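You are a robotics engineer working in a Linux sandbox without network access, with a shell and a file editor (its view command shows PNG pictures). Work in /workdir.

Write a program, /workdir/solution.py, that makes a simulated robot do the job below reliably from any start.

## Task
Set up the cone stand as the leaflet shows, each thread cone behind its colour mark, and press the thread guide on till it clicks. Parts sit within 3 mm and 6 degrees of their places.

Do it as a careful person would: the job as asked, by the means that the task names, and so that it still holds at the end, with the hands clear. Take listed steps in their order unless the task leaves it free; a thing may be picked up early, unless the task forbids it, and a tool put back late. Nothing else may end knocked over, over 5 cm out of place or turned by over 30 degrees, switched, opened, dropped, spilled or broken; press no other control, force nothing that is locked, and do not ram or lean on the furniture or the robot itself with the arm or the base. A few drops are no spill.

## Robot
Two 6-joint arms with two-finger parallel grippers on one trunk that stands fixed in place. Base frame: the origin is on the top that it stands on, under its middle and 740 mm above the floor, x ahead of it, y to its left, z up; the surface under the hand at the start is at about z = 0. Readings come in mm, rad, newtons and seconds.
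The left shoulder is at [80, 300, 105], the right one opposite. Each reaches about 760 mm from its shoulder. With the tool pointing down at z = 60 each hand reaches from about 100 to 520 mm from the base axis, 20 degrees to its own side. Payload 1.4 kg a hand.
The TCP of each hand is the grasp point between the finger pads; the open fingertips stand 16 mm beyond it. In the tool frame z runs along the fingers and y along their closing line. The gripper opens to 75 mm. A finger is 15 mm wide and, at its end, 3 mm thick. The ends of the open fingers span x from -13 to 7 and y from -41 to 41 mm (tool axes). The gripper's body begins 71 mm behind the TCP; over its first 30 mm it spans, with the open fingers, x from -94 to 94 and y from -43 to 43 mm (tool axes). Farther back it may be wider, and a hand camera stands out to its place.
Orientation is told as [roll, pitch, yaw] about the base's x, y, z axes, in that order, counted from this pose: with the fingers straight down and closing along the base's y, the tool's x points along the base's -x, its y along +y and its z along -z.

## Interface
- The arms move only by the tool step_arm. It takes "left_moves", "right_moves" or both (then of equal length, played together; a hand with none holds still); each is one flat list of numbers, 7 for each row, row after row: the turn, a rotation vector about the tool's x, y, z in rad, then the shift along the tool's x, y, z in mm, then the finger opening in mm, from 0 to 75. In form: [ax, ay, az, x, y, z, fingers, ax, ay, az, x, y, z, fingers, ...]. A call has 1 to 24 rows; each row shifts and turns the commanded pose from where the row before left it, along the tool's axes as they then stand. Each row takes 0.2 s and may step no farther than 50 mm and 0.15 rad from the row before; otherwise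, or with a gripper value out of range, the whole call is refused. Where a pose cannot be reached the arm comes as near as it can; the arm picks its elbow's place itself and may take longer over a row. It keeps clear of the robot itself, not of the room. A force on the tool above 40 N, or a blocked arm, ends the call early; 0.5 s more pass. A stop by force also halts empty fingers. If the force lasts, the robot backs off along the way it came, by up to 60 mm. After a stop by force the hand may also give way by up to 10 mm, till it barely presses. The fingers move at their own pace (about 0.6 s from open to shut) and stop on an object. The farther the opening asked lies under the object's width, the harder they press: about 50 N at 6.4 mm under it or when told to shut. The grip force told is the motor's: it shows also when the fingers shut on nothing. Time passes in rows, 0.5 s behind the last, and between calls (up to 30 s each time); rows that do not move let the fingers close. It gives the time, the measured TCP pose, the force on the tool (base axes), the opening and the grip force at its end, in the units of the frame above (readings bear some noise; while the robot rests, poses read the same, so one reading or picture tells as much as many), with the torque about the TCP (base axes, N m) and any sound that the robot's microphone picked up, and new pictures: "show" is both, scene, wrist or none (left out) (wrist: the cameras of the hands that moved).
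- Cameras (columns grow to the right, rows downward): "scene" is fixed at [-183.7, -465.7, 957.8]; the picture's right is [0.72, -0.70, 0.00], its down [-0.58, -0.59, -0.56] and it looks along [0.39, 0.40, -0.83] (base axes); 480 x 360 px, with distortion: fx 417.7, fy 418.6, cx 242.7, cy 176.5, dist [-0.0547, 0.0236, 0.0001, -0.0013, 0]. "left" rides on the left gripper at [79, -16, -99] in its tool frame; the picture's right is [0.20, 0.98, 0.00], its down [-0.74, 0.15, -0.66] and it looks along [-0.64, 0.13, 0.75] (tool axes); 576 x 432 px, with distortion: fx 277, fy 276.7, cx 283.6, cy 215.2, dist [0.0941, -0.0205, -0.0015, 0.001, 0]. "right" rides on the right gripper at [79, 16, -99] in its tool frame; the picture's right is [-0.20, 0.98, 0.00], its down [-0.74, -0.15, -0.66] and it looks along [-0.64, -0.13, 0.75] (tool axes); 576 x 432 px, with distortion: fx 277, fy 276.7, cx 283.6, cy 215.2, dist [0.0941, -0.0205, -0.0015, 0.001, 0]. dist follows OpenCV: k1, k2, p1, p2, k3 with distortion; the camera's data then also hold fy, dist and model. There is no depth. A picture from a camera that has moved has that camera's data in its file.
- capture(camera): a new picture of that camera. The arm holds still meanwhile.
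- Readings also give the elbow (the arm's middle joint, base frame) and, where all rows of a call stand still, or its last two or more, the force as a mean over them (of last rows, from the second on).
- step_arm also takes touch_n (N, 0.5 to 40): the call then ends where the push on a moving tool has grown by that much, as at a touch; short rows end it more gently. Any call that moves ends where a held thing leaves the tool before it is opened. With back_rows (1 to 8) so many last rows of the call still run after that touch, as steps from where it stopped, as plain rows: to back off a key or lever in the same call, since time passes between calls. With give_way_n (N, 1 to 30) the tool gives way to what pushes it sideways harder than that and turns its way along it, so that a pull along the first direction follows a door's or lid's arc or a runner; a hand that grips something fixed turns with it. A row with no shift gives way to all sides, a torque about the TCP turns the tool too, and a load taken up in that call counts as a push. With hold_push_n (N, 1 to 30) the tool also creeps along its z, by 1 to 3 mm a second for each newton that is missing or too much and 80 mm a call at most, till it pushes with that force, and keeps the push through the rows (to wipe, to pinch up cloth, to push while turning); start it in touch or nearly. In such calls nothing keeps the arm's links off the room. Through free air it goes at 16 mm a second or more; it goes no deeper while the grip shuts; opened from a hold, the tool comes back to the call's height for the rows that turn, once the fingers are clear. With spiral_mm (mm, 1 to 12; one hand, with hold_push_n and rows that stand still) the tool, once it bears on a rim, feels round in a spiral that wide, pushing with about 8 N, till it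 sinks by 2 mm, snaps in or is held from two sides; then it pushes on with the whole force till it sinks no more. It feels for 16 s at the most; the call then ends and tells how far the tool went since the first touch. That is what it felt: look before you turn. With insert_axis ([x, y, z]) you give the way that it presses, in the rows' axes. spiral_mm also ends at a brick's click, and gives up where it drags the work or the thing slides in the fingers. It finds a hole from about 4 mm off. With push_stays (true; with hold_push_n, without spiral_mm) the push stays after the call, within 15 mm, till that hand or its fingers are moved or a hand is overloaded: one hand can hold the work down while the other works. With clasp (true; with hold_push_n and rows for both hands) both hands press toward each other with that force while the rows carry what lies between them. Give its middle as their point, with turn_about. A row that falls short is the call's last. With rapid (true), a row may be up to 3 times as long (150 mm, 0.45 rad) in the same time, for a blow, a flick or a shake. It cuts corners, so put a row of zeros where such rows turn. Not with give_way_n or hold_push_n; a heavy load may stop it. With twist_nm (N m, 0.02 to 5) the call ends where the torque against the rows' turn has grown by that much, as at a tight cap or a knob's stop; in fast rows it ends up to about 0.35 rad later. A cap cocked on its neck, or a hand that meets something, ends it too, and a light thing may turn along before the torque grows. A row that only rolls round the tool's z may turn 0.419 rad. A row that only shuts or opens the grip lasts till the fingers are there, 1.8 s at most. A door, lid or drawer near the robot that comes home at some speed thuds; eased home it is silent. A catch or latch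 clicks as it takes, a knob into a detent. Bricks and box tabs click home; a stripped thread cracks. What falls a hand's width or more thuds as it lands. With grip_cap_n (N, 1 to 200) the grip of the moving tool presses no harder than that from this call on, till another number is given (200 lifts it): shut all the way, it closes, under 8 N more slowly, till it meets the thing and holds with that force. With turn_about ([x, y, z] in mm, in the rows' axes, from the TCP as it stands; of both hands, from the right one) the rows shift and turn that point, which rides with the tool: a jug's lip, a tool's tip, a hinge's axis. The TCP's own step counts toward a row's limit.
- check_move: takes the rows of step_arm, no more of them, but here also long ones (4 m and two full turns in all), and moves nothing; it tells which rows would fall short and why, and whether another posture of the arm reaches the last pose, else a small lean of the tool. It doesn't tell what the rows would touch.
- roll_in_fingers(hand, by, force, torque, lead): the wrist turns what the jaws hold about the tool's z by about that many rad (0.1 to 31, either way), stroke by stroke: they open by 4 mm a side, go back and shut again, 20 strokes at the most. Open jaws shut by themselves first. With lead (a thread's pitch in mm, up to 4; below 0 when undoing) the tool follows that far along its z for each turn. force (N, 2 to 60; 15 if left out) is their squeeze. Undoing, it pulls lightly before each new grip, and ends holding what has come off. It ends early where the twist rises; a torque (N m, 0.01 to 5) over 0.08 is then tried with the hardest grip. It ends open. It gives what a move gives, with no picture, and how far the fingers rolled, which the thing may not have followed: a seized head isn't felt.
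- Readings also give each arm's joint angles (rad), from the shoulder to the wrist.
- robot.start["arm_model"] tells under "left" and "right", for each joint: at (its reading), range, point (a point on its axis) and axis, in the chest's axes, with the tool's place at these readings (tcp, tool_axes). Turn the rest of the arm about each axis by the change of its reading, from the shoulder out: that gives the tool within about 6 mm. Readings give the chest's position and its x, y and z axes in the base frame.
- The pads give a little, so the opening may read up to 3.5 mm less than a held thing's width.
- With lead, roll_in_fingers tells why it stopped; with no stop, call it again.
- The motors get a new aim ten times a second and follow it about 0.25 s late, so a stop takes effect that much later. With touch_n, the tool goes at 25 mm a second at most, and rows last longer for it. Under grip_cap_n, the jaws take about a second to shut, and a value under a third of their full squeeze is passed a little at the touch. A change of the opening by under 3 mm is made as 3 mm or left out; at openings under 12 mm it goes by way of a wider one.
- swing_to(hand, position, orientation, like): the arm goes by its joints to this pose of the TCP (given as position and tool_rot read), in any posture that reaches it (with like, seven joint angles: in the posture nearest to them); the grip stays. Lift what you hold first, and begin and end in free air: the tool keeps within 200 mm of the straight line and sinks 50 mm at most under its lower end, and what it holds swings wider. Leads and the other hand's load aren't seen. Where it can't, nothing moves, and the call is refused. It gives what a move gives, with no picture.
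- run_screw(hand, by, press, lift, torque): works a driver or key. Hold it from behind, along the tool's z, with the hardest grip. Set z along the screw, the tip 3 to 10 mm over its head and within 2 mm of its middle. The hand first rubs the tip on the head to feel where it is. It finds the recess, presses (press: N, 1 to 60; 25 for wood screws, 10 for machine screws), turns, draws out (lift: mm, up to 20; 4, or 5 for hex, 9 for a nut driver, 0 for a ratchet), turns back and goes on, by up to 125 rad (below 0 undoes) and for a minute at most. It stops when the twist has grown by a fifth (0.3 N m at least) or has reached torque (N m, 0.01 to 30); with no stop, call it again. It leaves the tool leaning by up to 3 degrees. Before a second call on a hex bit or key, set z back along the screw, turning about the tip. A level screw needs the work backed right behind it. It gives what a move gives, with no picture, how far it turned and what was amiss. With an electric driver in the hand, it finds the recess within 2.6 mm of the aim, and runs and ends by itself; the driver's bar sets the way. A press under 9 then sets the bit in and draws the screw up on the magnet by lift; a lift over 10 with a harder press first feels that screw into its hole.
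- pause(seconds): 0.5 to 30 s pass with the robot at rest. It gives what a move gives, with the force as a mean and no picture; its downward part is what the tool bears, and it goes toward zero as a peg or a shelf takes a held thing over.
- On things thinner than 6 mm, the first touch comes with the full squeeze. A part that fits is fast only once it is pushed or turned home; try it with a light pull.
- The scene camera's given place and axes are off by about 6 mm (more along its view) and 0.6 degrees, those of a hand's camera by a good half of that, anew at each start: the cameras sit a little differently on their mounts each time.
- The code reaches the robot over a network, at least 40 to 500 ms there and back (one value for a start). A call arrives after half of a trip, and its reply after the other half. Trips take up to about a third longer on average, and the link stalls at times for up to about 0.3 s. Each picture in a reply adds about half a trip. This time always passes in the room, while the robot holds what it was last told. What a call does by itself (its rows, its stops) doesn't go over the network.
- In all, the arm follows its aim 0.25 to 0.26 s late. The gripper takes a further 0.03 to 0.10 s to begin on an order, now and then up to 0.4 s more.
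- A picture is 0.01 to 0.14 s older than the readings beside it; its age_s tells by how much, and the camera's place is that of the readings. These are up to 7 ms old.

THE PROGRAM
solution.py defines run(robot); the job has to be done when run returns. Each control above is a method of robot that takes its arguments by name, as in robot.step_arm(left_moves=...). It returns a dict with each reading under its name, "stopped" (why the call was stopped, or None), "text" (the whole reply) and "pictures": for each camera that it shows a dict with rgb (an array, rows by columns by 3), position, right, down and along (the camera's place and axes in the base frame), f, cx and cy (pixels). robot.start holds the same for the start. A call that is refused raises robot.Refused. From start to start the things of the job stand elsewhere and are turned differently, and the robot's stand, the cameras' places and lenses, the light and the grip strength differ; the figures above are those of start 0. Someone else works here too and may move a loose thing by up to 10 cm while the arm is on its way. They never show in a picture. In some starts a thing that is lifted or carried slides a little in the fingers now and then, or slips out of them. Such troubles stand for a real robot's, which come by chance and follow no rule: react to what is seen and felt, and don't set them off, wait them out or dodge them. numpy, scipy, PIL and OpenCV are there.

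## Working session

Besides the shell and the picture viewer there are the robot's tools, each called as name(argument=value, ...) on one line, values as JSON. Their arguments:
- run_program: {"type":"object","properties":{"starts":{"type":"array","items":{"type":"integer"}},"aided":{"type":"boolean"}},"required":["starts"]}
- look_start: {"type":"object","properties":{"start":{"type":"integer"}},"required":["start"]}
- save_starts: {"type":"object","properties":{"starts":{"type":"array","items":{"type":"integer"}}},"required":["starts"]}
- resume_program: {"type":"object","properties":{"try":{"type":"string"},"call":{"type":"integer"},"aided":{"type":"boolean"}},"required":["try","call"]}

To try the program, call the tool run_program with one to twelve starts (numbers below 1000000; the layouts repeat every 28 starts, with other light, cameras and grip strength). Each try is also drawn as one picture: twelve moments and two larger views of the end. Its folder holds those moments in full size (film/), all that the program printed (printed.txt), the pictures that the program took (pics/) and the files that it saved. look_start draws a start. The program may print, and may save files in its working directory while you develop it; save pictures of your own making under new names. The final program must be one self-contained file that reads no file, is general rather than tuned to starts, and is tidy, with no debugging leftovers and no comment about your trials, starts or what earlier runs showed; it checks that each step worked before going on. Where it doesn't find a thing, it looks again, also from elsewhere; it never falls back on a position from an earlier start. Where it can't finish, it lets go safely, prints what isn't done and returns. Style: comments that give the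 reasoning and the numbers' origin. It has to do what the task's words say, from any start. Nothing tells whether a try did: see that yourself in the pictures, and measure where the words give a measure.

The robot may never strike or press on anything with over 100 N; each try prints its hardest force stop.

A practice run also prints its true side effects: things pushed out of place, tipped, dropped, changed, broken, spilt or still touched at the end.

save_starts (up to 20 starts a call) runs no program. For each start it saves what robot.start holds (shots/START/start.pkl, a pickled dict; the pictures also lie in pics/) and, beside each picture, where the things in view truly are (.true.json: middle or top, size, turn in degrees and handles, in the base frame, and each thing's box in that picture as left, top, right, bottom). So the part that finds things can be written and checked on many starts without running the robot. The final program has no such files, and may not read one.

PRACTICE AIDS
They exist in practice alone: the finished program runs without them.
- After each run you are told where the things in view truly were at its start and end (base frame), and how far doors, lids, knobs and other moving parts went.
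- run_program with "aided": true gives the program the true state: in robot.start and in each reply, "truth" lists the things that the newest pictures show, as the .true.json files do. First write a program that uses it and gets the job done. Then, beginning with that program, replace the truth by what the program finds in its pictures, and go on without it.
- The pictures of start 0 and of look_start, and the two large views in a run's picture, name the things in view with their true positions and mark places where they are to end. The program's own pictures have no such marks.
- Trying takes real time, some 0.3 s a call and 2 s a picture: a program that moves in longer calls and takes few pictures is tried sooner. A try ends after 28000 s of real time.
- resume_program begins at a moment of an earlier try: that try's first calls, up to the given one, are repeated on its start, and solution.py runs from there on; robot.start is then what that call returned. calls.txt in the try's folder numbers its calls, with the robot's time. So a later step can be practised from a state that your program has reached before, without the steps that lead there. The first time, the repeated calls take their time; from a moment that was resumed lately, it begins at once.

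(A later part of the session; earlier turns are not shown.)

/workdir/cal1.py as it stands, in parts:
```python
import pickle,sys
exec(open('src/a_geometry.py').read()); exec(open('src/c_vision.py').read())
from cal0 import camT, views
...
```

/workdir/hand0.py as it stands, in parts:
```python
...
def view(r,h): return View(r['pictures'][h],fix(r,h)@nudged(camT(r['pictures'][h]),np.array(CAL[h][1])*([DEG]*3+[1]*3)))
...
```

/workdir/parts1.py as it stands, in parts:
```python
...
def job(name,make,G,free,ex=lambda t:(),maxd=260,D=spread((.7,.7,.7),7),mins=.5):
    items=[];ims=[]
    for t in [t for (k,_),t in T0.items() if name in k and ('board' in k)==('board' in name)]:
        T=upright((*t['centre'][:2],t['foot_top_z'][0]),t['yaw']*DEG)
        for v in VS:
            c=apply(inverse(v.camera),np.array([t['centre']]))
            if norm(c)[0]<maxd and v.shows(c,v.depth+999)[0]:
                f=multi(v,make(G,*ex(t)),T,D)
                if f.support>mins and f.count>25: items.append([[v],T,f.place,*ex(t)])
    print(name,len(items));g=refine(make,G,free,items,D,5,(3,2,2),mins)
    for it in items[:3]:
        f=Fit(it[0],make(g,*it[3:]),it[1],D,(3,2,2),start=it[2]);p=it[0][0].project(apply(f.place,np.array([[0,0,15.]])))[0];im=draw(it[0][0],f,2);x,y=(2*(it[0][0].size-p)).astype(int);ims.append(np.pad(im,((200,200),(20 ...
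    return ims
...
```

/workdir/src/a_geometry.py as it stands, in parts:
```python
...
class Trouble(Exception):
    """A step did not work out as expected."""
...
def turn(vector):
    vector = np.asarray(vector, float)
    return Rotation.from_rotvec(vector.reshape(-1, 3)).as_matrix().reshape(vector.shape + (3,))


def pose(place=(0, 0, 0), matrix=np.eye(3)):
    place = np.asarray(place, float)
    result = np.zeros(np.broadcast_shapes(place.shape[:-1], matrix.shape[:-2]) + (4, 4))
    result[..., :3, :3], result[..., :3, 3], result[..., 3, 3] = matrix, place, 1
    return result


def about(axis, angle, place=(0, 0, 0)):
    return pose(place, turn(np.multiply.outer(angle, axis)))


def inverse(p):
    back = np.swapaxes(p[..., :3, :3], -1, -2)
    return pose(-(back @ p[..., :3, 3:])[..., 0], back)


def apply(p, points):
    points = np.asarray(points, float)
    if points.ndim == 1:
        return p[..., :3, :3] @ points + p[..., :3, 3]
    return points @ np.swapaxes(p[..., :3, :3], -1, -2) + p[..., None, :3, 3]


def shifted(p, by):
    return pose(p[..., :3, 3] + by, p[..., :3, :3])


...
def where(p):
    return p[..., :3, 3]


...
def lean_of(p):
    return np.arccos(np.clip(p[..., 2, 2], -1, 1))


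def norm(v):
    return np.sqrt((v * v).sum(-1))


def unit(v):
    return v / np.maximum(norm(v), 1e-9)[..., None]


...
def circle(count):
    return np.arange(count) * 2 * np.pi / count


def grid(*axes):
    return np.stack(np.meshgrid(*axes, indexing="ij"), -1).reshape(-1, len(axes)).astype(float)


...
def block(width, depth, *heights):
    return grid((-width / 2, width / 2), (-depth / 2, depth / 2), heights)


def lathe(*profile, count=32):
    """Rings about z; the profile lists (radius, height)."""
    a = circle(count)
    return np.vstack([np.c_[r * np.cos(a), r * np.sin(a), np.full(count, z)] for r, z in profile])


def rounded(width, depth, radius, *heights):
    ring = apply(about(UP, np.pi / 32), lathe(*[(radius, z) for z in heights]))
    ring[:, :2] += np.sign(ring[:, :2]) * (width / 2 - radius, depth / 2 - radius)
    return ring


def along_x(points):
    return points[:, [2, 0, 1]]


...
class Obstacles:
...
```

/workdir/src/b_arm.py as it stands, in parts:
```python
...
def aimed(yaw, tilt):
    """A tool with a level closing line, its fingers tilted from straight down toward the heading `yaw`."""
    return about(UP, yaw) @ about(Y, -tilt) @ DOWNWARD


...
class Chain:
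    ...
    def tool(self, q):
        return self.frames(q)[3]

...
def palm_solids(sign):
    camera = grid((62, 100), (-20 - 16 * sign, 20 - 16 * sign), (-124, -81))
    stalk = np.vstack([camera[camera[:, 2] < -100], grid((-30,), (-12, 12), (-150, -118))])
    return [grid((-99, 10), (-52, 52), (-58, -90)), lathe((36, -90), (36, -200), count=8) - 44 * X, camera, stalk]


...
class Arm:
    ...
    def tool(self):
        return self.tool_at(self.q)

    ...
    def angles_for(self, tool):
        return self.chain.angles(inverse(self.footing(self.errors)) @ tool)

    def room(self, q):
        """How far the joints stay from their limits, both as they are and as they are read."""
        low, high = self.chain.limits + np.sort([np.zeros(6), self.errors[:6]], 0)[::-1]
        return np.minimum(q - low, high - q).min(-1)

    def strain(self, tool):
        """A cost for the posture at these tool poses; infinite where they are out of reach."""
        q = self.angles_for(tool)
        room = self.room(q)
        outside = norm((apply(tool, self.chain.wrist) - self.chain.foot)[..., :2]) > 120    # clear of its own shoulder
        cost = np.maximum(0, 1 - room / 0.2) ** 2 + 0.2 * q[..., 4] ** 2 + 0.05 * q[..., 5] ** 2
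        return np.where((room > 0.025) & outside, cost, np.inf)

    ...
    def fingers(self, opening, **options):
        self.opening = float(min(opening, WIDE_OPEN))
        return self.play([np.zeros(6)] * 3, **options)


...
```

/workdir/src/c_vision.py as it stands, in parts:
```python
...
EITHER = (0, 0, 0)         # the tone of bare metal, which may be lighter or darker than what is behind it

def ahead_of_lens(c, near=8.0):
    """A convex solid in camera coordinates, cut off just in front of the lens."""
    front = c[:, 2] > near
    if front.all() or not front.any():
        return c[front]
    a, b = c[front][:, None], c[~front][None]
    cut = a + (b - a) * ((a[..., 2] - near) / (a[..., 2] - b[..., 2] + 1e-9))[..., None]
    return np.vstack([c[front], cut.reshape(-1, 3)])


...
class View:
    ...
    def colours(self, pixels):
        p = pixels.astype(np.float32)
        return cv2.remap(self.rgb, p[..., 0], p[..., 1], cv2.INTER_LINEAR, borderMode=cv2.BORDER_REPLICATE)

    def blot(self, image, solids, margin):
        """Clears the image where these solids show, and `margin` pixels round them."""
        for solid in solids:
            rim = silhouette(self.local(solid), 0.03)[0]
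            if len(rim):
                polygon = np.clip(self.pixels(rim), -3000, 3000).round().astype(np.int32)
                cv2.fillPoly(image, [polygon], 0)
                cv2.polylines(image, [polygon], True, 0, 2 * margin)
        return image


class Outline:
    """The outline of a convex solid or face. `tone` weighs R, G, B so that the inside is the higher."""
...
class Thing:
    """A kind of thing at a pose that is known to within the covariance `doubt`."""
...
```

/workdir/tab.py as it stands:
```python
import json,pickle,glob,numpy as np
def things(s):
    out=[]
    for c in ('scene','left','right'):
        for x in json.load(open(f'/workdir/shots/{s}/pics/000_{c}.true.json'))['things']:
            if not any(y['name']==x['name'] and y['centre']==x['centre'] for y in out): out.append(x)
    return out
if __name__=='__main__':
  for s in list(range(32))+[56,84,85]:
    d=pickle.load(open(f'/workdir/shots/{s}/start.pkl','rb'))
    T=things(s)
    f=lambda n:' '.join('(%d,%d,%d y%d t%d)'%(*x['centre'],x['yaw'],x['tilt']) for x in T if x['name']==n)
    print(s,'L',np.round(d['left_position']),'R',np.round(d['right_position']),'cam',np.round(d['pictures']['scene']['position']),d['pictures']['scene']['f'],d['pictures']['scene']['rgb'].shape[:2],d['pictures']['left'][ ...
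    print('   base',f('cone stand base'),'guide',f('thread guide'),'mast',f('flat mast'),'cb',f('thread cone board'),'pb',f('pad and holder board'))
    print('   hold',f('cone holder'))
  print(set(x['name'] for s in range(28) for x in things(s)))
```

```bash
cd /workdir; python3 - <<'E'
s=open('src/c_vision.py').read()
s=s.replace('''    def blot(self, image, solids, margin):''','''    def likeness(self, look):
        """An image of how much each pixel has a look (see LOOKS): +1 fully, -1 not at all, 0 where the robot is."""
        hues = cv2.GaussianBlur(np.log(self.rgb + 8) @ HUE_AXES, (0, 0), 1.0)
        sample = hues[::3, ::3][self.free[::3, ::3] > 0]
        wood = sample[(np.abs(sample[:, 1:] - WOOD_HUE) < (0.25, 0.12)).all(1)]
        reference = np.median(wood, 0) if len(wood) > 200 else np.r_[np.median(sample[:, 0]), WOOD_HUE]
        return np.clip(3 * (1 - norm((hues - reference - look[0]) / look[1])), -1, 1) * self.free

    def blot(self, image, solids, margin):''')
s=s.replace('''

def ahead_of_lens''','''
# Colours are told by three sums of log R, G, B: brightness, blue over red, green over both. Counted from those of
# the table's wood in the same picture, they don't depend on exposure or cast, and the last two not on shade either.
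HUE_AXES = np.array([[1 / 3, -1, -0.5], [1 / 3, 0, 1], [1 / 3, 1, -0.5]], np.float32)
WOOD_HUE = (-0.52, 0.06)
LOOKS = {"dark": ((-0.65, 0.46, -0.06), (1.1, 0.3, 0.15)),       # middle and spread
         "pale": ((0.4, 0.37, -0.03), (0.8, 0.22, 0.15)),
         "metal": ((0.0, 0.36, -0.04), (1.5, 0.27, 0.15)),
         "timber": ((0.7, 0.05, 0.01), (0.8, 0.25, 0.15)),
         "yellow": ((-0.37, -1.24, 0.56), (1.5, 0.6, 0.35)),
         "green": ((-0.55, 0.62, 0.53), (1.5, 0.45, 0.3)),
         "red": ((-0.8, -0.77, -0.65), (1.5, 0.5, 0.4)),
         "blue": ((-0.58, 1.35, -0.15), (1.5, 0.55, 0.3))}


def ahead_of_lens''',1)
open('src/c_vision.py','w').write(s)
E
cat > src/d_things.py <<'E'


# ---------------------------------------------------------------- the things (origin: middle of the underside)

DARK = (-1, -1, -1)
HERE = np.eye(4)


class Kind:
    """What all things of one kind share.

    `solids` are kept clear of; `cores` have the kind's `look` and serve to find it; `outlines` serve to measure it.
    `stances` are the ways in which it may rest on a level surface; `turns` map it onto itself.
    """

    def __init__(self, name, look, solids, outlines, cores=None, flat=0, stances=(HERE,), turns=1, pitch=4.0):
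        self.name, self.look, self.solids, self.outlines = name, look, solids, outlines
        self.cores = solids[:1] if cores is None else cores
        self.stances, self.turns, self.pitch = np.array(stances), about(UP, circle(turns)), pitch
        self.round = turns > 4
        self.flat = flat              # so many of the solids are flat supports: they hide nothing
        self.faces = [np.unique(ConvexHull(s).equations.round(3), axis=0) for s in solids[flat:]]
        corners = np.vstack(self.cores)
        self.middle = (corners.min(0) + corners.max(0)) / 2
        self.radius = norm(np.vstack(solids) - self.middle).max()

    def screens(self, view, place, others):
        """What may hide this thing's outlines: its own solids (shrunk by 1 mm) and others near the line of sight."""
        result = [(faces + (0, 0, 0, 1.0), place, False) for faces in self.faces]
        sight = apply(place, self.middle) - where(view.camera)
        for kind, other in others:
            to = apply(other, kind.middle) - where(view.camera)
            if norm(unit(to) - unit(sight)) < 1.2 * (kind.radius / norm(to) + self.radius / norm(sight)):
                result += [(faces - (0, 0, 0, 1.5), other, kind.look == self.look == "dark") for faces in kind.faces]
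        return result

    def poses(self):
        """All stances in all the headings that look different, 15 degrees apart (5 for the big things)."""
        yaws = circle(24 if self.pitch < 6 else 72)
        return np.concatenate([[s] if self.round and s[2, 2] > 0.9 else about(UP, yaws) @ s for s in self.stances])


class Grip:
    """A way to hold a part: the tool's pose in the part's axes, and the part's width between the fingers."""

    def __init__(self, spot, tool, touch, width, cost=0.0, seats=True):
        self.contact = np.array(touch, float)              # where the fingers touch, in tool axes
        self.tool = pose(spot) @ tool @ pose(-self.contact)
        self.width, self.cost, self.seats = width, cost, seats


class Part(Kind):
    """A kind of thing that the robot handles.

    `depth`: how far it slides onto its seat. `squeeze`: the grip force. `play`: how much wider the fingers open.
    """

    def __init__(self, *args, grips, depth, squeeze, play, **options):
        super().__init__(*args, **options)
        self.depth, self.squeeze, self.play = depth, squeeze, play
        tools = np.array([g.tool for g in grips])
        gaps = Obstacles(self.solids).gap([apply(tools, s) for s in palm_solids(1) + palm_solids(-1)])
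        self.grips = [g for g, gap in zip(grips, gaps) if gap > 3]


def lying(angle, height, length):
    """The stance of a round part on its side."""
    return about(Y, angle * DEG, (0, 0, height)) @ pose((0, 0, -length / 2))


def tilt_cost(tilt):
    """Up to 30 degrees the camera looks well down on the part; beyond that its view gets too flat."""
    return (max(0, tilt - 25) / 14) ** 2 + (max(0, 10 - tilt) / 25) ** 2


def slanted(height, touch, width, tilts, yaw=0.0, cost=0.0):
    return [Grip(height * UP, aimed(yaw, t * DEG), touch, width, cost + tilt_cost(t)) for t in tilts]


def pad():
    """The fingertips' lowest corner stays 1 mm over the pad's underside, and 2.5 mm to the side of its middle."""
    grips = [Grip((-2.5, 0, 1), aimed(0, t * DEG), (7, 0, 16), 59, tilt_cost(t)) for t in (5, 12, 18, 24, 30, 36)]
    return Part("felt pad", "dark", [lathe((29.5, 0), (29.5, 8), count=24)],
                [Outline(lathe((29.55, 1), (29.55, 7)), DARK)], turns=24, grips=grips, depth=74, squeeze=12, play=10)


def holder():
    """Its eight fins make a ragged outline, which therefore counts less than its round foot and bore."""
    tone, fins = (-1, 0, 0.3), ((18, 0), (17, 3), (14.5, 36), (12.3, 42))
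    outlines = [Outline(lathe((18, 0), (18, 2.5)), tone, keep=lambda p, eye: p[:, 2] < 0.5),
                Outline(lathe(*fins), tone, 0.4, keep=lambda p, eye: p[:, 2] > 4),
                Outline(lathe((3.27, 42.7)), DARK, facing=UP)]
    return Part("cone holder", "dark", [lathe((18, 0), (14.5, 36), (12.3, 42), count=16)], outlines, turns=24,
                stances=(HERE, lying(95, 16, 42)), depth=66, squeeze=15, play=16,
                grips=slanted(22, (1, 0, 9), 32, (-60, -45, -30, 0, 10, 18, 25, 32, 40, 48, 60, 75, 90)))


THREADS = {"yellow": (0.5, 0.5, -1), "green": (-1, 1, 0), "red": (1, -1, 0), "blue": (-1, 0, 1)}    # their tones


def cone(colour):
    thread = ((27, 7.5), (20.8, 89.2), (19.6, 95))
    outlines = [Outline(lathe(*thread), THREADS[colour], keep=lambda p, eye: p[:, 2] < 92),
                Outline(lathe((9.8, 106)), DARK, facing=UP),
                Outline(lathe((14.15, 95), (12.1, 106)), (0, 0, 1), keep=lambda p, eye: p[:, 2] > 96)]
    solids = [lathe((27, 0), *thread, count=16), lathe((14.15, 95), (12.1, 106), count=12)]
    grips = slanted(74, (1, 0, 8), 44, (-45, -30, 0, 10, 18, 25, 32, 40, 48)) + slanted(55, (1, 0, 8), 47, (-60, -45, 45, 60, 90))
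    return Part(colour + " thread cone", colour, solids, outlines, cores=[lathe(*thread, count=16)], turns=24,
                stances=(HERE, lying(94.3, 23.5, 106)), pitch=5.5, grips=grips, depth=66, squeeze=25, play=14)


def mast():
    bar = block(14, 8, 0, 196)
    sides = [Outline(bar[bar @ n > 0], EITHER, 0.5, facing=n) for n in (X, -X, Y, -Y)]
    grips = [g for height, cost in ((183, 0), (165, 0.1), (135, 0.5)) for yaw, width in ((0, 8), (np.pi / 2, 14))
             for g in slanted(height, (0, 0, 6), width, (10, 20, 30, 40, 50, 60, 75, 90), yaw, cost)]
    for grip in grips:      # the other hand's camera guides the mast, so a flat view of it does less harm
        grip.cost *= 0.2
    part = Part("mast", "metal", [bar], sides, turns=2, pitch=3.0, grips=grips, depth=28, squeeze=40, play=18,
                stances=(HERE, about(X, np.pi / 2, (0, 98, 4))))
    part.turns = np.concatenate([part.turns, about(X, np.pi, 196 * UP) @ part.turns])    # both ends are alike
    return part


def guide():
    """It is put on by its hub. On its side, it is stood up by its rod, between the hub and the first eyelet."""
    hub, height = block(23.5, 19.45, 0, 26.5), 23.5
    rods = [along_x(lathe((2, a), (2, b), count=8)) + height * UP for a, b in ((-140, -70), (-70, -12), (12, 70), (70, 140))]
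    eyelets = [block(14, 14, 17, 22) + u * X for u in SPINDLES]
    rod = along_x(lathe((2, -140), (2, 140), count=12)) + height * UP
    outlines = [Outline(hub, (-1, 0, 0.3)), Outline(rod, (-0.5, 0, 1), 0.5, keep=lambda p, eye: np.abs(p[:, 0]) > 16)]
    grips = slanted(17, (0, 0, 8), 20, (0, 10, 18, 25, 32))
    grips += [Grip((-30, 0, height), about(X, lean * DEG) @ aimed(0, 0), (1, 0, 10), 4, 1.0, False)
              for lean in (-90, -60, -45, -30, 30, 45, 60, 90)]
    return Part("thread guide", "dark", [hub] + rods + eyelets, outlines, turns=2, pitch=3.0, grips=grips, depth=20,
                squeeze=50, play=14, stances=(HERE, about(X, np.pi / 2, (0, 13, 10))))


SPINDLES = (-132, -54, 54, 132)       # along the base's x; the colour marks lie on their -y side
PLATE_TOP, SOCKET_TOP, SPINDLE_TOP = 10.0, 37.6, 84.0


def marks():
    return [block(31.8, 10.85, PLATE_TOP) + (u, -38.4, 0) for u in SPINDLES]


def base(colours=None):
    """Each mark shows best in the channel that its colour lacks; until the colours are read, all channels count."""
    plate, socket = rounded(343.4, 95.6, 16.4, 0.6, 9.3), block(23.55, 19.5, PLATE_TOP, SOCKET_TOP)
    spindles = [lathe((3, PLATE_TOP), (3, 80.9), (1.3, 84.6), count=12) + u * X for u in SPINDLES]
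    lacks = {"yellow": (0, 0, -1), "green": (-1, 0, 0), "red": (0, -1, 0), "blue": (-1, 0, 0)}
    outlines = [Outline(plate, (-0.4, 0, 1), 0.7, keep=lambda p, eye: p[:, 2] > 8.5),
                Outline(rounded(343.7, 95.25, 16.4, 1.1, 9.6), (-0.7, 0, 1), 0.2, keep=lambda p, eye: p[:, 2] < 3),
                Outline(socket, DARK), Outline(block(14.2, 8.2, SOCKET_TOP), DARK, facing=UP)]
    outlines += [Outline(m, lacks[colours[k]] if colours else DARK) for k, m in enumerate(marks())]
    outlines += [Outline(s, (0, 0, -1), 0.3) for s in spindles]
    return Kind("base", "pale", [block(344, 96, 0, PLATE_TOP), socket] + spindles, outlines, [plate], 1, pitch=8.0)


BOARD_TOP = 8.0


def board(name, width, depth, pegs, turns):
    """A wooden tray. The edges of its top are the ones to see: on the far side as outline, on the near side as ridge."""
    slab = block(width, depth, 0, BOARD_TOP)
    outlines = [Outline(block(width, depth, BOARD_TOP + 0.3), (0, 1, 0))]
    return Kind(name, "timber", [slab] + pegs, outlines, flat=1, turns=turns, pitch=7.0)


# The pad tray has a 3 x 3 grid of places, 76 mm apart: four pads on pedestals, four bare pegs, the mast's socket.
PAD_PLACES = np.array([(-76, -76, 15), (0, -76, 15), (76, -76, 15), (-76, 0, 15)], float)
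BARE_PEGS = np.array([(0, 0, 0), (76, 0, 0), (-76, 76, 0), (0, 76, 0)], float)
MAST_PLACE = np.array([76, 76, BOARD_TOP])


def tray():
    pegs = [lathe((2.7, BOARD_TOP), (2.7, 25), count=8) + (x, y, 0) for x, y, _ in (*PAD_PLACES, *BARE_PEGS)]
    return board("pad tray", 224, 224, pegs + [block(24, 20, 0, 26) + MAST_PLACE], 1)


def full_tray():
    """The tray with its pads on: their pattern is easy to find, and it tells which way round the tray lies."""
    pads = [PAD.outlines[0].points + p for p in PAD_PLACES]
    solids = TRAY.solids[:1] + [PAD.solids[0] + p for p in PAD_PLACES] + [MAST.solids[0] + MAST_PLACE]
    return Kind("pad tray", "dark", solids, TRAY.outlines + [Outline(p, DARK) for p in pads], pads, 1, pitch=8.0)


def leaflet():
    """An A3 sheet that leans back by 27 degrees; the origin is the middle of its lower edge."""
    sheet = np.array([(x, y, z) for x, z in ((0, 0), (134, 265)) for y in (-210, 210)], float)
    lower = np.minimum(sheet, (50.6, 999, 100))
    return Kind("leaflet", "pale", [np.vstack([sheet, sheet[:2] + 193 * X])],
                [Outline(sheet, (-0.5, 0, 1), keep=lambda p, eye: p[:, 2] < 60)], [lower], pitch=12.0)


PAD, HOLDER, MAST, GUIDE = pad(), holder(), mast(), guide()
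CONES = {colour: cone(colour) for colour in THREADS}
TRAY = tray()
FULL_TRAY, LEAFLET = full_tray(), leaflet()
CONE_TRAY = board("cone tray", 190, 190, [], 4)
REST = board("guide rest", 90, 56, [block(14, 8, BOARD_TOP, 27)], 2)
E
cat > src/e_plans.py <<'E'


# ---------------------------------------------------------------- planning

BACK_OFF = 55.0      # the open hand comes and goes along its fingers by this much
LIFT = 35.0          # takes any part off its peg or out of its socket (26 mm at most)
HOVER = 22.0         # a part waits this far over the tip of its seat to be measured
SUNK = 2.5           # flat supports count as this much lower, since fingertips must come close to them
ROOMY = 20.0         # the gap wanted on the way between places


class Scene:
    """The arms and all things known, with the questions of where a hand may go."""

    def __init__(self, arms):
        self.arms, self.things = arms, []
        self.floor = 0.0          # the level up to which things not yet found may reach
        self.random = np.random.default_rng(0)

    def of(self, kind):
        return [t for t in self.things if t.kind is kind]

    def loose(self):
        return [t for t in self.things if all(t is not arm.load for arm in self.arms)]

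    def other(self, arm):
        return self.arms[arm is self.arms[0]]

    def fixtures(self, without=()):
        """The things, the arms' feet, and the pole of the scene camera between them."""
        solids = [lathe((50, 0), (50, 700), count=8) - 20 * X]
        solids += [lathe((55, 0), (45, 90), count=8) + arm.chain.foot for arm in self.arms]
        for thing in self.loose():
            if thing not in without:
                solids += [s - SUNK * UP * (k < thing.kind.flat) for k, s in enumerate(thing.solids())]
        return solids

    def obstacles(self, arm=None, without=()):
        """What a hand must keep clear of; given an arm, the other arm as it stands is among it."""
        solids = self.fixtures(without) + [block(3000, 3000, -100, self.floor - SUNK)]
        if arm:
            other = self.other(arm)
            solids += [b[0] for b in other.bodies(other.q[None])]
        return Obstacles(solids)

    def way(self, arm, goal):
        """Joint angles from where the arm is to `goal`, clear of everything; None if no such way is found.

        Tried are the straight way in joint space and ways bent at two points: first by raising the whole arm about
        its shoulder, then at random round the best so far.
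        """
        start, obstacles = arm.q, self.obstacles(arm)
        length = norm((goal - start) * JOINT_REACH)
        t = np.linspace(0, 1, int(length / 22) + 10)
        t = 0.5 * t + 0.5 * t * t * (3 - 2 * t)         # gentler at both ends
        bends = np.array([np.interp(t, (0, 0.22, 0.78, 1), hat) for hat in ((0, 1, 0, 0), (0, 0, 1, 0))]).T
        ends = obstacles.gap(arm.bodies(np.array([start, goal])))
        wanted = np.minimum(ROOMY, np.minimum(ends[0] + 0.3 * length * t, ends[1] + 0.3 * length * (1 - t)))
        rooms = np.minimum(0.02, arm.room(np.array([start, goal])).min() - 1e-6)
        raises = np.zeros((16, 2, 6))
        raises[..., 1] = -grid((0.0, 0.1, 0.22, 0.4), (0.0, 0.1, 0.22, 0.4))
        best, best_cost, best_short = None, np.inf, np.inf
        for attempt in range(9):
            if attempt < 2:
                trials = raises[1:] if attempt else raises[:1]
            else:
                trials = best + self.random.normal(size=(24, 2, 6)) * (0.15, 0.15, 0.2, 0.2, 0.15, 0.15) * (0.6 + attempt % 2)
            paths = start + np.outer(t, goal - start) + bends @ trials
            short = np.maximum(0, wanted - obstacles.gap(arm.bodies(paths.reshape(-1, 6))).reshape(len(paths), -1))
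            cost = (short ** 2).sum(1) + 0.2 * norm(np.diff(paths, axis=1) * JOINT_REACH).sum(1)
            cost = cost + 1e6 * (arm.room(paths).min(1) < rooms)
            if cost.min() < best_cost:
                k = cost.argmin()
                best, best_cost, path = trials[k], cost[k], paths[k]
                best_short = (short[k] / np.maximum(wanted, 6)).max() if best_cost < 1e6 else np.inf
            if best_short < (0.15 if attempt < 3 else 0.4):
                break
        return path[1:] if best_short < 0.6 else None

    def viewpoints(self, arm, point, distance, seen=(), without=()):
        """Joint angles from which the arm's camera has a free view of a point, best first.

        The point is put into the near half of the picture, which the fingers leave free. Views that differ from
        the postures in `seen` are preferred.
        """
        heading = np.arctan2(*(point - arm.chain.foot)[1::-1])
        ways = grid(np.arange(-75, 76, 15), (0, 10, 20, 30, 40, 50), (-20, 0, 20), (0.8, 1.0, 1.3, 1.7), (5, 18))
        tools = aimed(heading + ways[:, 0] * DEG, ways[:, 1] * DEG) @ about(X, ways[:, 2] * DEG)
        sight = np.c_[0 * ways[:, 4], np.sin(ways[:, 4] * DEG), np.cos(ways[:, 4] * DEG)] * distance * ways[:, 3:4]
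        tools = shifted(tools, point - (tools @ arm.mount @ pose(sight))[:, :3, 3])
        eyes, q = where(tools @ arm.mount), arm.angles_for(tools)
        cost = arm.strain(tools) + 3 * np.log(ways[:, 3]) ** 2 + 0.3 * (ways[:, 4] < 10) + 0.1 * norm(q - arm.q)
        cost += 4 * np.maximum(0, 0.65 - unit(eyes - point)[:, 2])        # steep views show more
        for earlier in seen:
            cost += 2.5 * np.exp(-(norm(q - earlier) / 0.6) ** 2)
        order = np.argsort(cost)[:np.isfinite(cost).sum()]
        obstacles, screens = self.obstacles(arm), Obstacles(self.fixtures(without))
        for batch in np.array_split(order, max(1, len(order) // 100)):
            if len(batch):
                line = np.stack([eyes[batch], point + 35 * unit(eyes[batch] - point)], 1)
                free = (obstacles.gap(arm.bodies(q[batch])) > ROOMY) & (screens.gap([line]) > 0)
                yield from q[batch[free]]

    def spare_places(self, thing, stances):
        """Poses on the bare table, within reach of both hands or where the part is, with room for it all round."""
        spots = np.vstack([grid(np.arange(140, 450, 30), np.arange(-240, 241, 30), (0,)), where(thing.place) * (1, 1, 0)])
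        places = shifted(stances[None], spots[:, None]).reshape(-1, 4, 4)
        gaps = Obstacles(self.fixtures([thing])).gap([apply(places, s) for s in thing.kind.solids])
        return places[gaps > 14], (FAR - gaps[gaps > 14]) / FAR

    def route(self, thing, seat):
        """The first leg of the best way to bring a part to its seat: (arm, grip, tool pose, the part's next pose)."""
        kind = thing.kind
        yaws = about(UP, circle(12))
        standing = [] if kind is MAST else HERE[None] if kind.round else yaws[:6]      # the mast would topple
        toppled = [y @ s for s in kind.stances[1:] for y in yaws] if lean_of(thing.place) > 45 * DEG else []
        for stances in ([], standing, [*standing, *toppled]):
            spare, crowding = self.spare_places(thing, np.reshape(stances, (-1, 4, 4)))
            holds = Holds(self, thing, kind.grips, np.concatenate([[thing.place, seat], spare]), seat=1)
            leg = holds.first_leg(np.r_[0, 0, RELAY_COST + crowding])
            if leg and (len(stances) or leg[0] < RELAY_COST):
                return leg[1:]
        if not leg:
            raise Trouble(f"no way to bring the {kind.name} to its place")
        return leg[1:]


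JOINT_REACH = np.array([400, 450, 350, 240, 170, 90])    # about how far the hand moves for a radian of each joint
RELAY_COST = 3.0                                         # as much as a grip with a very flat view


class Holds:
    """The costs of holding a part, by [place, arm, grip, turn]. Gaps are costly to check and added only on demand."""

    def __init__(self, scene, thing, grips, places, seat=None):
        kind = thing.kind
        self.scene, self.kind, self.grips, self.places = scene, kind, grips, places
        self.obstacles, self.checked = scene.obstacles(without=[thing]), set()
        self.tools = places[:, None, None] @ kind.turns @ np.array([g.tool for g in grips])[:, None]
        self.rises = np.where(np.arange(len(places)) == seat, kind.depth + HOVER, LIFT)
        self.cost = np.full((len(places), 2) + self.tools.shape[1:3], np.inf)
        for a, arm in enumerate(scene.arms):
            cost = arm.strain(self.tools)
            near = np.isfinite(cost)
            for stop in self.stops(self.tools[near], self.rises[np.nonzero(near)[0]]):
                cost[near] += 0.5 * arm.strain(stop)
            self.cost[:, a] = cost + 0.3 * np.array([g.cost for g in grips])[:, None]
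        if seat is not None:
            self.cost[seat] += np.array([g.cost if g.seats else np.inf for g in grips])[:, None]

    @staticmethod
    def stops(tools, rises):
        return tools @ pose(-BACK_OFF * UP), shifted(tools, np.multiply.outer(rises, UP))

    def check(self, p, a):
        """Adds the cost of narrow gaps at one place, for one arm; tells whether that was still to do."""
        if (p, a) in self.checked:
            return False
        self.checked.add((p, a))
        arm, cost = self.scene.arms[a], self.cost[p, a]
        for g, grip in enumerate(self.grips):
            near = np.isfinite(cost[g])
            if near.any():
                tools = self.tools[p, g, near]
                backed, raised = self.stops(tools, self.rises[p])
                swept = arm.angles_for(np.concatenate([tools, tools @ pose(-BACK_OFF / 2 * UP), backed, raised]))
                bodies = arm.bodies(swept, grip.width + self.kind.play, loaded=False)
                gap = self.obstacles.gap(bodies).reshape(4, -1).min(0)
                cost[g, near] += np.where(gap > 1.5, 2 * np.maximum(0, 1 - gap / 12) ** 2, np.inf)
        return True

    def first_leg(self, tolls):
        """Of the cheapest chain of up to four legs from place 0 to place 1: its cost and its first leg."""
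        while True:
            cost = self.cost.min(3).reshape(len(self.places), -1)
            rest = np.where(np.arange(len(cost)) == 1, 0, np.inf)       # cost from each place on to the seat
            links = []
            for _ in range(4):
                arrive = cost + (rest + tolls)[:, None]
                arrive[0] = np.inf
                through = cost + arrive.min(0)
                links.append((through.argmin(1), arrive.argmin(0)))
                rest = np.where(np.arange(len(cost)) == 1, 0, through.min(1))
            if not np.isfinite(rest[0]):
                return None
            legs, p = [], 0
            for ways, ends in links[::-1]:
                if p != 1:
                    legs.append((p, *divmod(ways[p], len(self.grips)), ends[ways[p]]))
                    p = legs[-1][3]
            if not any([self.check(place, a) for p, a, _, end in legs for place in (p, end)]):
                _, a, g, end = legs[0]
                return rest[0], self.scene.arms[a], self.grips[g], self.best(0, a, g), self.places[end]

    def best(self, p, a, g):
        self.check(p, a)
        if not np.isfinite(self.cost[p, a, g]).any():
            raise Trouble(f"no room for the hand at the {self.kind.name}")
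        return self.tools[p, g, self.cost[p, a, g].argmin()]
E
cat > lib.py <<'E'
import glob,pickle,json,sys,time
for _f in sorted(glob.glob('/workdir/src/*.py')): exec(compile(open(_f).read(),_f,'exec'))
np.set_printoptions(suppress=True,precision=2,linewidth=180)
E
cat > plantest.py <<'E'
from lib import *
from tab import things
def layout(s):
    T=things(s)
    for k in range(s+28,90,28):
        try: T+=[t for t in things(k) if not any(u['name']==t['name'] and norm(np.subtract(u['centre'],t['centre']))<5 for u in T)]
        except Exception: pass
    class R: start=pickle.load(open(f'shots/{s}/start.pkl','rb'))
    sc=Scene([Arm(R,'left'),Arm(R,'right')]);g=lambda n:[t for t in T if t['name']==n]
    up=lambda t,z=None:about(UP,t['yaw']*DEG,(*t['centre'][:2],t['foot_top_z'][0] if z is None else z))
    B=Thing(base(),up(g('cone stand base')[0]));sc.things.append(B)
    if g('flat mast'): P=up(g('flat mast')[0])@pose(-MAST_PLACE)
    else: P=up(g('pad and holder board')[0])
    sc.things+=[Thing(TRAY,P),Thing(MAST,P@pose(MAST_PLACE))]+[Thing(PAD,P@pose(p)) for p in PAD_PLACES]
    for t in g('cone holder'):
        if t['tilt']<5: sc.things.append(Thing(HOLDER,up(t)))
        else:
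            d=(np.array(t['centre'])-where(P))*(1,1,0);l=inverse(P)[:3,:3]@d;l=l*(abs(l)==abs(l).max());d=unit(P[:3,:3]@l)
            if t['tilt']>60: d=turn(UP*float(sys.argv[2] if len(sys.argv)>2 else 0)*DEG)@X
            sc.things.append(Thing(HOLDER,about(np.cross(UP,d),t['tilt']*DEG,t['centre'])@pose((0,0,-21))))
    for c in CONES:
        if g(c+' thread cone'): sc.things.append(Thing(CONES[c],up(g(c+' thread cone')[0])))
    t=g('thread guide')[0]
    G=up(t) if t['tilt']<45 else up(t,0)@about(UP,np.pi*(s==6))@GUIDE.stances[1]
    sc.things.append(Thing(GUIDE,G))
    r=up(g('guide rest')[0]) if g('guide rest') else up(t,0);sc.things.append(Thing(REST,r))
    sc.things.append(Thing(LEAFLET,pose((max(r[0,3],G[0,3])+68,where(B.place)[1]-40,0))))
    return sc,B
def park(sc,arm):
    arm.reading=shifted(aimed(arm.sign*60*DEG,25*DEG),arm.chain.foot+(110,arm.sign*190,220))
if __name__=='__main__':
  for s in eval(sys.argv[1]):
    sc,B=layout(s);t0=time.time();out=[]
    jobs=[(k,B.place@pose((u,0,z))) for k,z in((PAD,10),(HOLDER,18)) for u in SPINDLES[::-1 if B.place[1,0]<0 else 1]]+[(CONES[c],B.place@pose((u,0,18))) for c,u in zip(CONES,SPINDLES)]+[(MAST,B.place@pose((0,0,10))),(GUIDE,B.place@pose((0,0,186)))]
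    for kind,seat in jobs:
        c=[t for t in sc.of(kind) if not t.seated]
        if not c: continue
        th=min(c,key=lambda t:norm(where(t.place)-where(seat)));o=kind.name[:1 if kind in CONES.values() else 6]+':'
        for leg in range(5):
            for a in sc.arms: park(sc,a)
            try: arm,grip,tool,goal=sc.route(th,seat)
            except Trouble as e: o+='FAIL';break
            last=np.allclose(goal,seat);H=Holds(sc,th,[grip],goal[None],0 if last else None);t2=H.best(0,sc.arms.index(arm),0)
            o+='%s%d'%(arm.side[0].upper(),np.degrees(np.arccos(-grip.tool[2,2]))*np.sign(grip.tool[0,2]+1e-6)+.5)+('' if grip.seats else 'r')+('w' if kind is MAST and grip.width>10 else '')
            arm.width=grip.width+kind.play
            if sc.way(arm,arm.angles_for(tool@pose(-BACK_OFF*UP))) is None: o+='!a'
            arm.reading=shifted(tool,LIFT*UP);arm.load=th;arm.grasp=inverse(grip.tool);arm.width=grip.width
            if sc.way(arm,arm.angles_for(shifted(t2,H.rises[0]*UP))) is None: o+='!b'
            arm.load=None;th.place=goal
            if last: break
        th.place=seat;th.seated=True;out.append(o)
    print(s,' '.join(out).replace('felt p','p').replace('cone h','h').replace('thread','G'),'%.0fs'%(time.time()-t0),flush=True)
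E
export OMP_NUM_THREADS=1; (python3 plantest.py "range(0,28,2)" > /tmp/p0.txt 2>&1 &  python3 plantest.py "range(1,28,2)" > /tmp/p1.txt 2>&1; wait); sort -n /tmp/p0.txt /tmp/p1.txt
```

```text
0 p:R24 p:R36 p:L24 p:L24 h:L40 h:L18 h:L18 h:L18 y:R18 g:R18 r:R18 b:R18 mast:R50 G:L32 3s
1 p:R24 p:R24 p:L24 p:L24 h:R18 h:R25 h:L25 h:L25 y:R18 g:R18 r:R18 b:R18 mast:L40 G:FAIL 3s
2 p:R24 p:R24 p:L24 p:L24 h:R40 h:R25 h:L25 h:L25 y:R18 g:R18 r:R18 b:R18 mast:L40 G:FAIL 2s
3 p:R24 p:R30 p:L24 p:L24 h:R25 h:R32 h:L0R10 h:L10 y:R18 g:R18 r:R18 b:R18 mast:L40 G:FAIL 3s
4 p:R24 p:R24 p:L24 p:L24 h:R40 h:R25 h:L18 h:L10 y:R18 g:R18 r:R18 b:R18 mast:L40 G:FAIL 2s
5 p:R24 p:L24 p:L24 p:L24 h:R32 h:L40 h:L25 h:L25 y:R25 g:R18 r:R18 b:R18 mast:L40w G:R32 2s
6 p:R24 p:R24 p:L24 p:L24 h:R18 h:R25 h:L18 h:L10 y:R18 g:R18 r:R18 b:R25 mast:L40 G:FAIL 3s
7 p:R24 p:R24 p:L24 p:L24 h:R10 h:L40 h:R18 h:L25 y:R18 g:R18 r:R18 b:R18 mast:R40w G:FAIL 3s
8 p:R24 p:L24 p:L24 p:L24 h:L0R10 h:L25 h:L18 h:L25 y:R18 g:R18 r:R18 b:R18 mast:R75w G:R10L32 3s
9 p:R24 p:R24 p:L24 p:L24 h:R40 h:R32 h:L18 h:L90L60 y:R18 g:R18 r:R18 b:R18 mast:L40 G:FAIL 24s
10 p:R24 p:R24 p:L24 p:L24 h:R25 h:R32 h:L25 h:L25 y:R18 g:R18 r:R18 b:R18 mast:L40 G:FAIL 2s
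11 p:R24 p:R24 p:L24 p:L24 h:R25 h:L40 h:R25 h:L25 y:R18 g:R18 r:R18 b:R25 mast:L40 G:FAIL 2s
12 p:R24 p:R24 p:L24 p:L24 h:R25 h:R25 h:R25 h:L25 y:R18 r:R18 b:R18 mast:R40w G:FAIL 2s
13 p:R24 p:R24 p:R24 p:L24 h:R0 h:L40 h:L25 h:L18 y:R18 g:R18 r:R18 b:R18 mast:L40 G:FAIL 2s
14 p:R24 p:R24 p:L24 p:L24 h:R40 h:R32 h:L25 h:L10 y:R18 g:R18 r:R18 b:R18 mast:L40 G:FAIL 2s
15 p:R24 p:R24 p:L24 p:L24 h:R25 h:R10 h:L40 h:L18 y:R18 g:R18 r:R18 b:R18 mast:L40 G:FAIL 2s
16 p:R24 p:R24 p:L24 p:L24 h:R0 h:R18 h:L18 h:L10 y:R18 g:R18 b:R18 mast:L40 G:FAIL 2s
17 p:R24 p:R24 p:L24 p:L24 h:R10 h:R25 h:L18 h:L25 y:R18 g:R18 r:R18 b:R25 mast:L40 G:FAIL 2s
18 p:R24 p:L24 p:L24 p:L24 h:R18 h:L32 h:L25 h:L10 y:R18 g:R18 r:R18 b:R18 mast:L30 G:FAIL 2s
19 p:R24 p:R24 p:L24 p:L24 h:R25 h:R18 h:L18 h:L25 y:R18 g:R18 r:R18 b:R18 mast:L40 G:FAIL 2s
20 p:R24 p:L24 p:L24 p:L24 h:R25 h:L32 h:L25 h:L10 y:R25 g:R18 r:R18 b:R18 mast:L40w G:FAIL 2s
21 p:R24 p:R24 p:L24 p:L24 h:R32 h:L40 h:L18 y:R18 g:R18 r:R18 b:R18 mast:L40 G:FAIL 2s
22 p:R24 p:R24 p:L24 p:L24 h:R32 h:FAIL h:R18 h:L25 y:R18 g:R18 r:R18 b:R18 mast:R40w G:FAIL 2s
23 p:R24 p:R24 p:L24 p:L24 h:L40R10 h:R18 h:L18 y:R18 g:R18 r:R18 b:R18 mast:L40 G:FAIL 2s
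24 p:R24 p:L24 p:L24 p:L24 h:R25 h:L40 h:L25 h:L10 y:R25 g:R18 r:R18 b:R18 mast:L40 G:FAIL 2s
25 p:L24 p:L24 p:L24 p:L24 h:L48 h:L18 h:L10 h:L25 y:R25 g:R25 r:R18 b:R18 mast:L30w G:R32 2s
26 p:R24 p:R24 p:L24 p:L24 h:R10 h:R25 h:L18 h:L18 y:R18 g:R18 r:R18 b:R18 mast:L40 G:FAIL 2s
27 p:R24 p:R24 p:L24 p:L24 h:R10 h:R18 h:L18 h:L10 y:R18 g:R18 r:R18 b:R18 mast:L40 G:FAIL 2s
```

```bash
cd /workdir; cat > /tmp/a.py <<'E'
import sys; sys.path.insert(0,'/workdir')
from plantest import *
for s in (1,2,4,6,13,22,23):
    sc,B=layout(s);th=sc.of(GUIDE)[0];seat=B.place@pose((0,0,186))
    print(s,where(th.place),where(seat),where(sc.of(LEAFLET)[0].place))
    grips=slanted(17,(0,0,8),20,(-20,0,10,18,25,32,40,50,60))
    H=Holds(sc,th,grips,np.array([th.place,seat]),1)
    for a in(0,1):
        pre=H.cost[:,a].min(2).copy();H.check(0,a);H.check(1,a)
        print('  ','LR'[a],'pick',pre[0].round(1),H.cost[0,a].min(1).round(1),'seat',pre[1].round(1))
    arm=sc.arms[1];T=H.tools[1,5,:];print(arm.angles_for(T),arm.room(arm.angles_for(T)))
print([np.degrees(np.arccos(-g.tool[2,2])).round() for g in GUIDE.grips])
E
python3 /tmp/a.py
```

```text
1 [ 435. -150.    9.] [ 305. -163.  186.] [ 503. -203.    0.]
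   L pick [inf inf inf inf inf inf inf 1.2 2.2] [inf inf inf inf inf inf inf 1.3 inf] seat [inf inf inf inf inf inf inf 4.2 8.3]
   R pick [0.9 0.2 0.1 0.1 0.2 0.3 0.6 1.4 2.4] [0.9 0.2 0.1 0.2 0.2 0.4 0.7 1.5 inf] seat [inf inf inf inf inf inf inf inf inf]
[[ 0.67 -1.26  0.91  0.71  0.44  2.3 ]
 [ 0.32 -1.62  1.31  0.13 -0.53 -1.22]] [-0.51  0.08]
2 [ 429. -129.    9.] [ 295. -176.  186.] [ 497. -216.    0.]
   L pick [inf inf inf inf inf inf 0.5 1.1 2.1] [inf inf inf inf inf inf 0.5 inf inf] seat [inf inf inf inf inf inf inf 4.2 8.2]
   R pick [0.8 0.2 0.1 0.2 0.2 0.4 0.7 1.5 2.5] [1.8 0.2 0.1 0.2 0.3 0.4 0.8 2.  inf] seat [inf inf inf inf inf inf inf inf inf]
[[ 0.66 -1.34  1.02  0.67  0.45  2.25]
 [ 0.28 -1.66  1.34  0.18 -0.54 -1.3 ]] [-0.46  0.03]
4 [398. -95. -10.] [ 279. -157.  186.] [ 466. -197.    0.]
   L pick [1.1 inf inf inf 0.2 0.3 0.6 1.3 2.4] [inf inf inf inf inf inf inf inf inf] seat [inf inf inf inf inf inf inf 4.2 8.2]
   R pick [inf 0.1 0.  0.1 0.1 0.2 0.5 1.2 2.2] [inf inf inf inf inf inf inf inf inf] seat [inf inf inf inf inf inf inf inf inf]
[[ 0.74 -1.33  1.    0.72  0.41  2.37]
 [ 0.38 -1.72  1.39  0.11 -0.52 -1.15]] [-0.51  0.1 ]
6 [ 351.99 -188.55   10.  ] [ 242. -161.  186.] [ 456. -201.    0.]
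   L pick [inf 1.6 0.9 0.8 0.6 0.7 1.2 inf inf] [inf inf inf inf inf inf inf inf inf] seat [inf inf inf inf inf inf 1.9 4.2 8.2]
   R pick [inf inf inf inf inf inf inf inf inf] [inf inf inf inf inf inf inf inf inf] seat [inf inf inf inf inf inf inf inf inf]
[[ 0.82 -1.43  1.13  0.73  0.37  2.47]
 [ 0.43 -1.86  1.5   0.1  -0.5  -1.07]] [-0.52  0.11]
13 [ 380. -169.    9.] [ 230. -203.  186.] [ 448. -243.    0.]
   L pick [inf inf inf inf inf 0.3 0.4 1.1 2. ] [inf inf inf inf inf 0.3 0.5 1.2 inf] seat [inf inf inf inf inf inf inf 4.2 8.2]
   R pick [0.7 0.2 0.2 0.2 0.2 0.4 0.8 1.5 2.7] [0.7 0.2 0.2 0.2 0.3 0.4 0.8 2.5 inf] seat [inf inf inf inf inf inf inf inf inf]
[[ 0.72 -1.57  1.28  0.71  0.38  2.44]
 [ 0.25 -1.94  1.55  0.2  -0.53 -1.2 ]] [-0.5   0.01]
22 [ 438. -172.    8.] [ 295. -183.  186.] [ 506. -223.    0.]
   L pick [inf inf inf inf inf inf inf 1.2 2.2] [inf inf inf inf inf inf inf inf inf] seat [inf inf inf inf inf inf inf 4.2 8.2]
   R pick [0.8 0.2 0.1 0.2 0.2 0.3 0.7 1.4 2.5] [0.8 0.2 0.2 0.2 0.3 0.5 0.8 1.6 inf] seat [inf inf inf inf inf inf inf inf inf]
[[ 0.64 -1.38  1.06  0.63  0.47  2.18]
 [ 0.25 -1.64  1.32  0.23 -0.55 -1.4 ]] [-0.43 -0.02]
23 [ 380. -228.    9.] [ 238. -191.  186.] [ 448. -231.    0.]
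   L pick [inf inf inf inf inf inf inf 1.1 2.1] [inf inf inf inf inf inf inf 1.2 inf] seat [inf inf inf inf inf inf inf 4.2 8.2]
   R pick [0.6 0.2 0.2 0.2 0.3 0.4 0.8 1.5 inf] [0.7 0.2 0.2 0.2 0.3 0.5 0.8 1.7 inf] seat [inf inf inf inf inf inf inf inf inf]
[[ 0.77 -1.57  1.27  0.65  0.44  2.28]
 [ 0.29 -1.84  1.48  0.27 -0.55 -1.4 ]] [-0.45 -0.06]
[np.float64(0.0), np.float64(10.0), np.float64(18.0), np.float64(25.0), np.float64(32.0), np.float64(90.0), np.float64(60.0), np.float64(45.0), np.float64(30.0), np.float64(30.0), np.float64(45.0), np.float64(60.0), np.float64(90.0)]
```

```bash
cd /workdir; python3 - <<'E'
s=open('src/d_things.py').read()
a=s.index('    grips = slanted(17, (0, 0, 8)');b=s.index('    return Part("thread guide"')
s=s[:a]+'''    grips = [Grip((24, 0, height), about(X, lean * DEG) @ aimed(0, 0), (0, 0, 10.5), 4, max(0, abs(lean) - 45) / 30)
             for lean in (-90, -75, -62, -50, -40, -30, -15, 0, 15, 30, 40, 50, 62, 75, 90)]
'''+s[b:]
s=s.replace('''    """It is put on by its hub. On its side, it is stood up by its rod, between the hub and the first eyelet."""''','''    """It is held by its rod, beside the hub: so the hand may lean any way, as it must to reach the mast's top."""''')
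s=s.replace("squeeze=50, play=14, stances=(HERE, about(X","squeeze=50, play=12, stances=(HERE, about(X")
s=s.replace("cost=0.0, seats=True):","cost=0.0):").replace("self.width, self.cost, self.seats = width, cost, seats","self.width, self.cost = width, cost")
open('src/d_things.py','w').write(s)
s=open('src/e_plans.py').read()
s=s.replace("np.array([g.cost if g.seats else np.inf for g in grips])","np.array([g.cost for g in grips])")
open('src/e_plans.py','w').write(s)
s=open('plantest.py').read()
s=s.replace("+('' if grip.seats else 'r')","").replace("G=up(t) if t['tilt']<45","G=up(t,8) if t['tilt']<45")
s=s.replace("        if not c: continue\n","        if not c: continue\n        if len(sys.argv)>3 and kind is not GUIDE: c[0].place=seat;c[0].seated=True;continue\n")
open('plantest.py','w').write(s)
E
export OMP_NUM_THREADS=1; python3 plantest.py "range(28)" 0 g | tr '\n' ';'; cat > /tmp/a.py <<'E'
import sys; sys.path.insert(0,'/workdir')
from plantest import *
sc,B=layout(22);th=[t for t in sc.of(HOLDER) if t.place[1,3]<20][0];seat=B.place@pose((54,0,18))
print(th.place)
H=Holds(sc,th,HOLDER.grips,np.array([th.place,seat]),1)
for a in(0,1):
    pre=H.cost[:,a].min(2).copy();H.check(0,a);H.check(1,a)
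    print('  ','LR'[a],'pick',pre[0].round(1),H.cost[0,a].min(1).round(1),'seat',H.cost[1,a].min(1).round(1))
    arm=sc.arms[a];ok=np.isfinite(arm.strain(H.tools[0]));q=arm.angles_for(H.tools[0][ok]);b=arm.bodies(q,48)
    for t in sc.things:
        if t is not th:
            g=Obstacles(t.solids()).gap(b)
            if g.min()<2: print(t.kind.name,(g<1.5).mean().round(2),g.max())
E
python3 /tmp/a.py
```

```text
0 G:FAIL 0s;1 G:R15R30 1s;2 G:R30 0s;3 G:FAIL 1s;4 G:FAIL 1s;5 G:FAIL 1s;6 G:FAIL 0s;7 G:FAIL 1s;8 G:R30 0s;9 G:FAIL 1s;10 G:R15R40 1s;11 G:FAIL 0s;12 G:R0R30 1s;13 G:FAIL 0s;14 G:R15R30 1s;15 G:R15R40 1s;16 G:R0L15R40 1s;17 G:FAIL 0s;18 G:FAIL 1s;19 G:R30 0s;20 G:FAIL 1s;21 G:R15R30 1s;22 G:R30 0s;23 G:FAIL 0s;24 G:R0R40 1s;25 G:FAIL 2s;26 G:R30 0s;27 G:FAIL 1s;[[  0.97  -0.     0.24 454.92]
 [ -0.     1.     0.     4.  ]
 [ -0.24  -0.     0.97   4.62]
 [  0.     0.     0.     1.  ]]
   L pick [2.9 1.9 2.2 inf inf inf 0.3 0.1 0.3 0.8 1.9 3.8 6.5] [inf inf inf inf inf inf inf 1.4 0.8 2.4 inf inf inf] seat [inf inf inf inf inf inf inf inf 1.6 3.5 9.7 inf inf]
base 0.1 45.0
pad tray 0.31 30.2659
mast 0.5 24.526394
cone holder 0.06 45.0
cone holder 0.27 45.0
cone holder 0.03 45.0
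thread guide 0.11 31.629227
leaflet 0.04 45.0
   R pick [2.9 2.  2.4 inf inf inf inf 0.1 0.3 0.8 1.9 3.8 6.5] [inf inf inf inf inf inf inf 0.1 0.4 0.9 3.  inf inf] seat [ inf  7.6  4.7  0.2  0.   0.   0.   0.3  1.5  3.6 10.   inf  inf]
base 0.11 45.0
pad tray 0.15 23.51146
mast 0.29 44.696762
cone holder 0.03 45.0
cone holder 0.06 45.0
thread guide 0.32 23.063078
guide rest 0.06 45.0
leaflet 0.26 45.0
```

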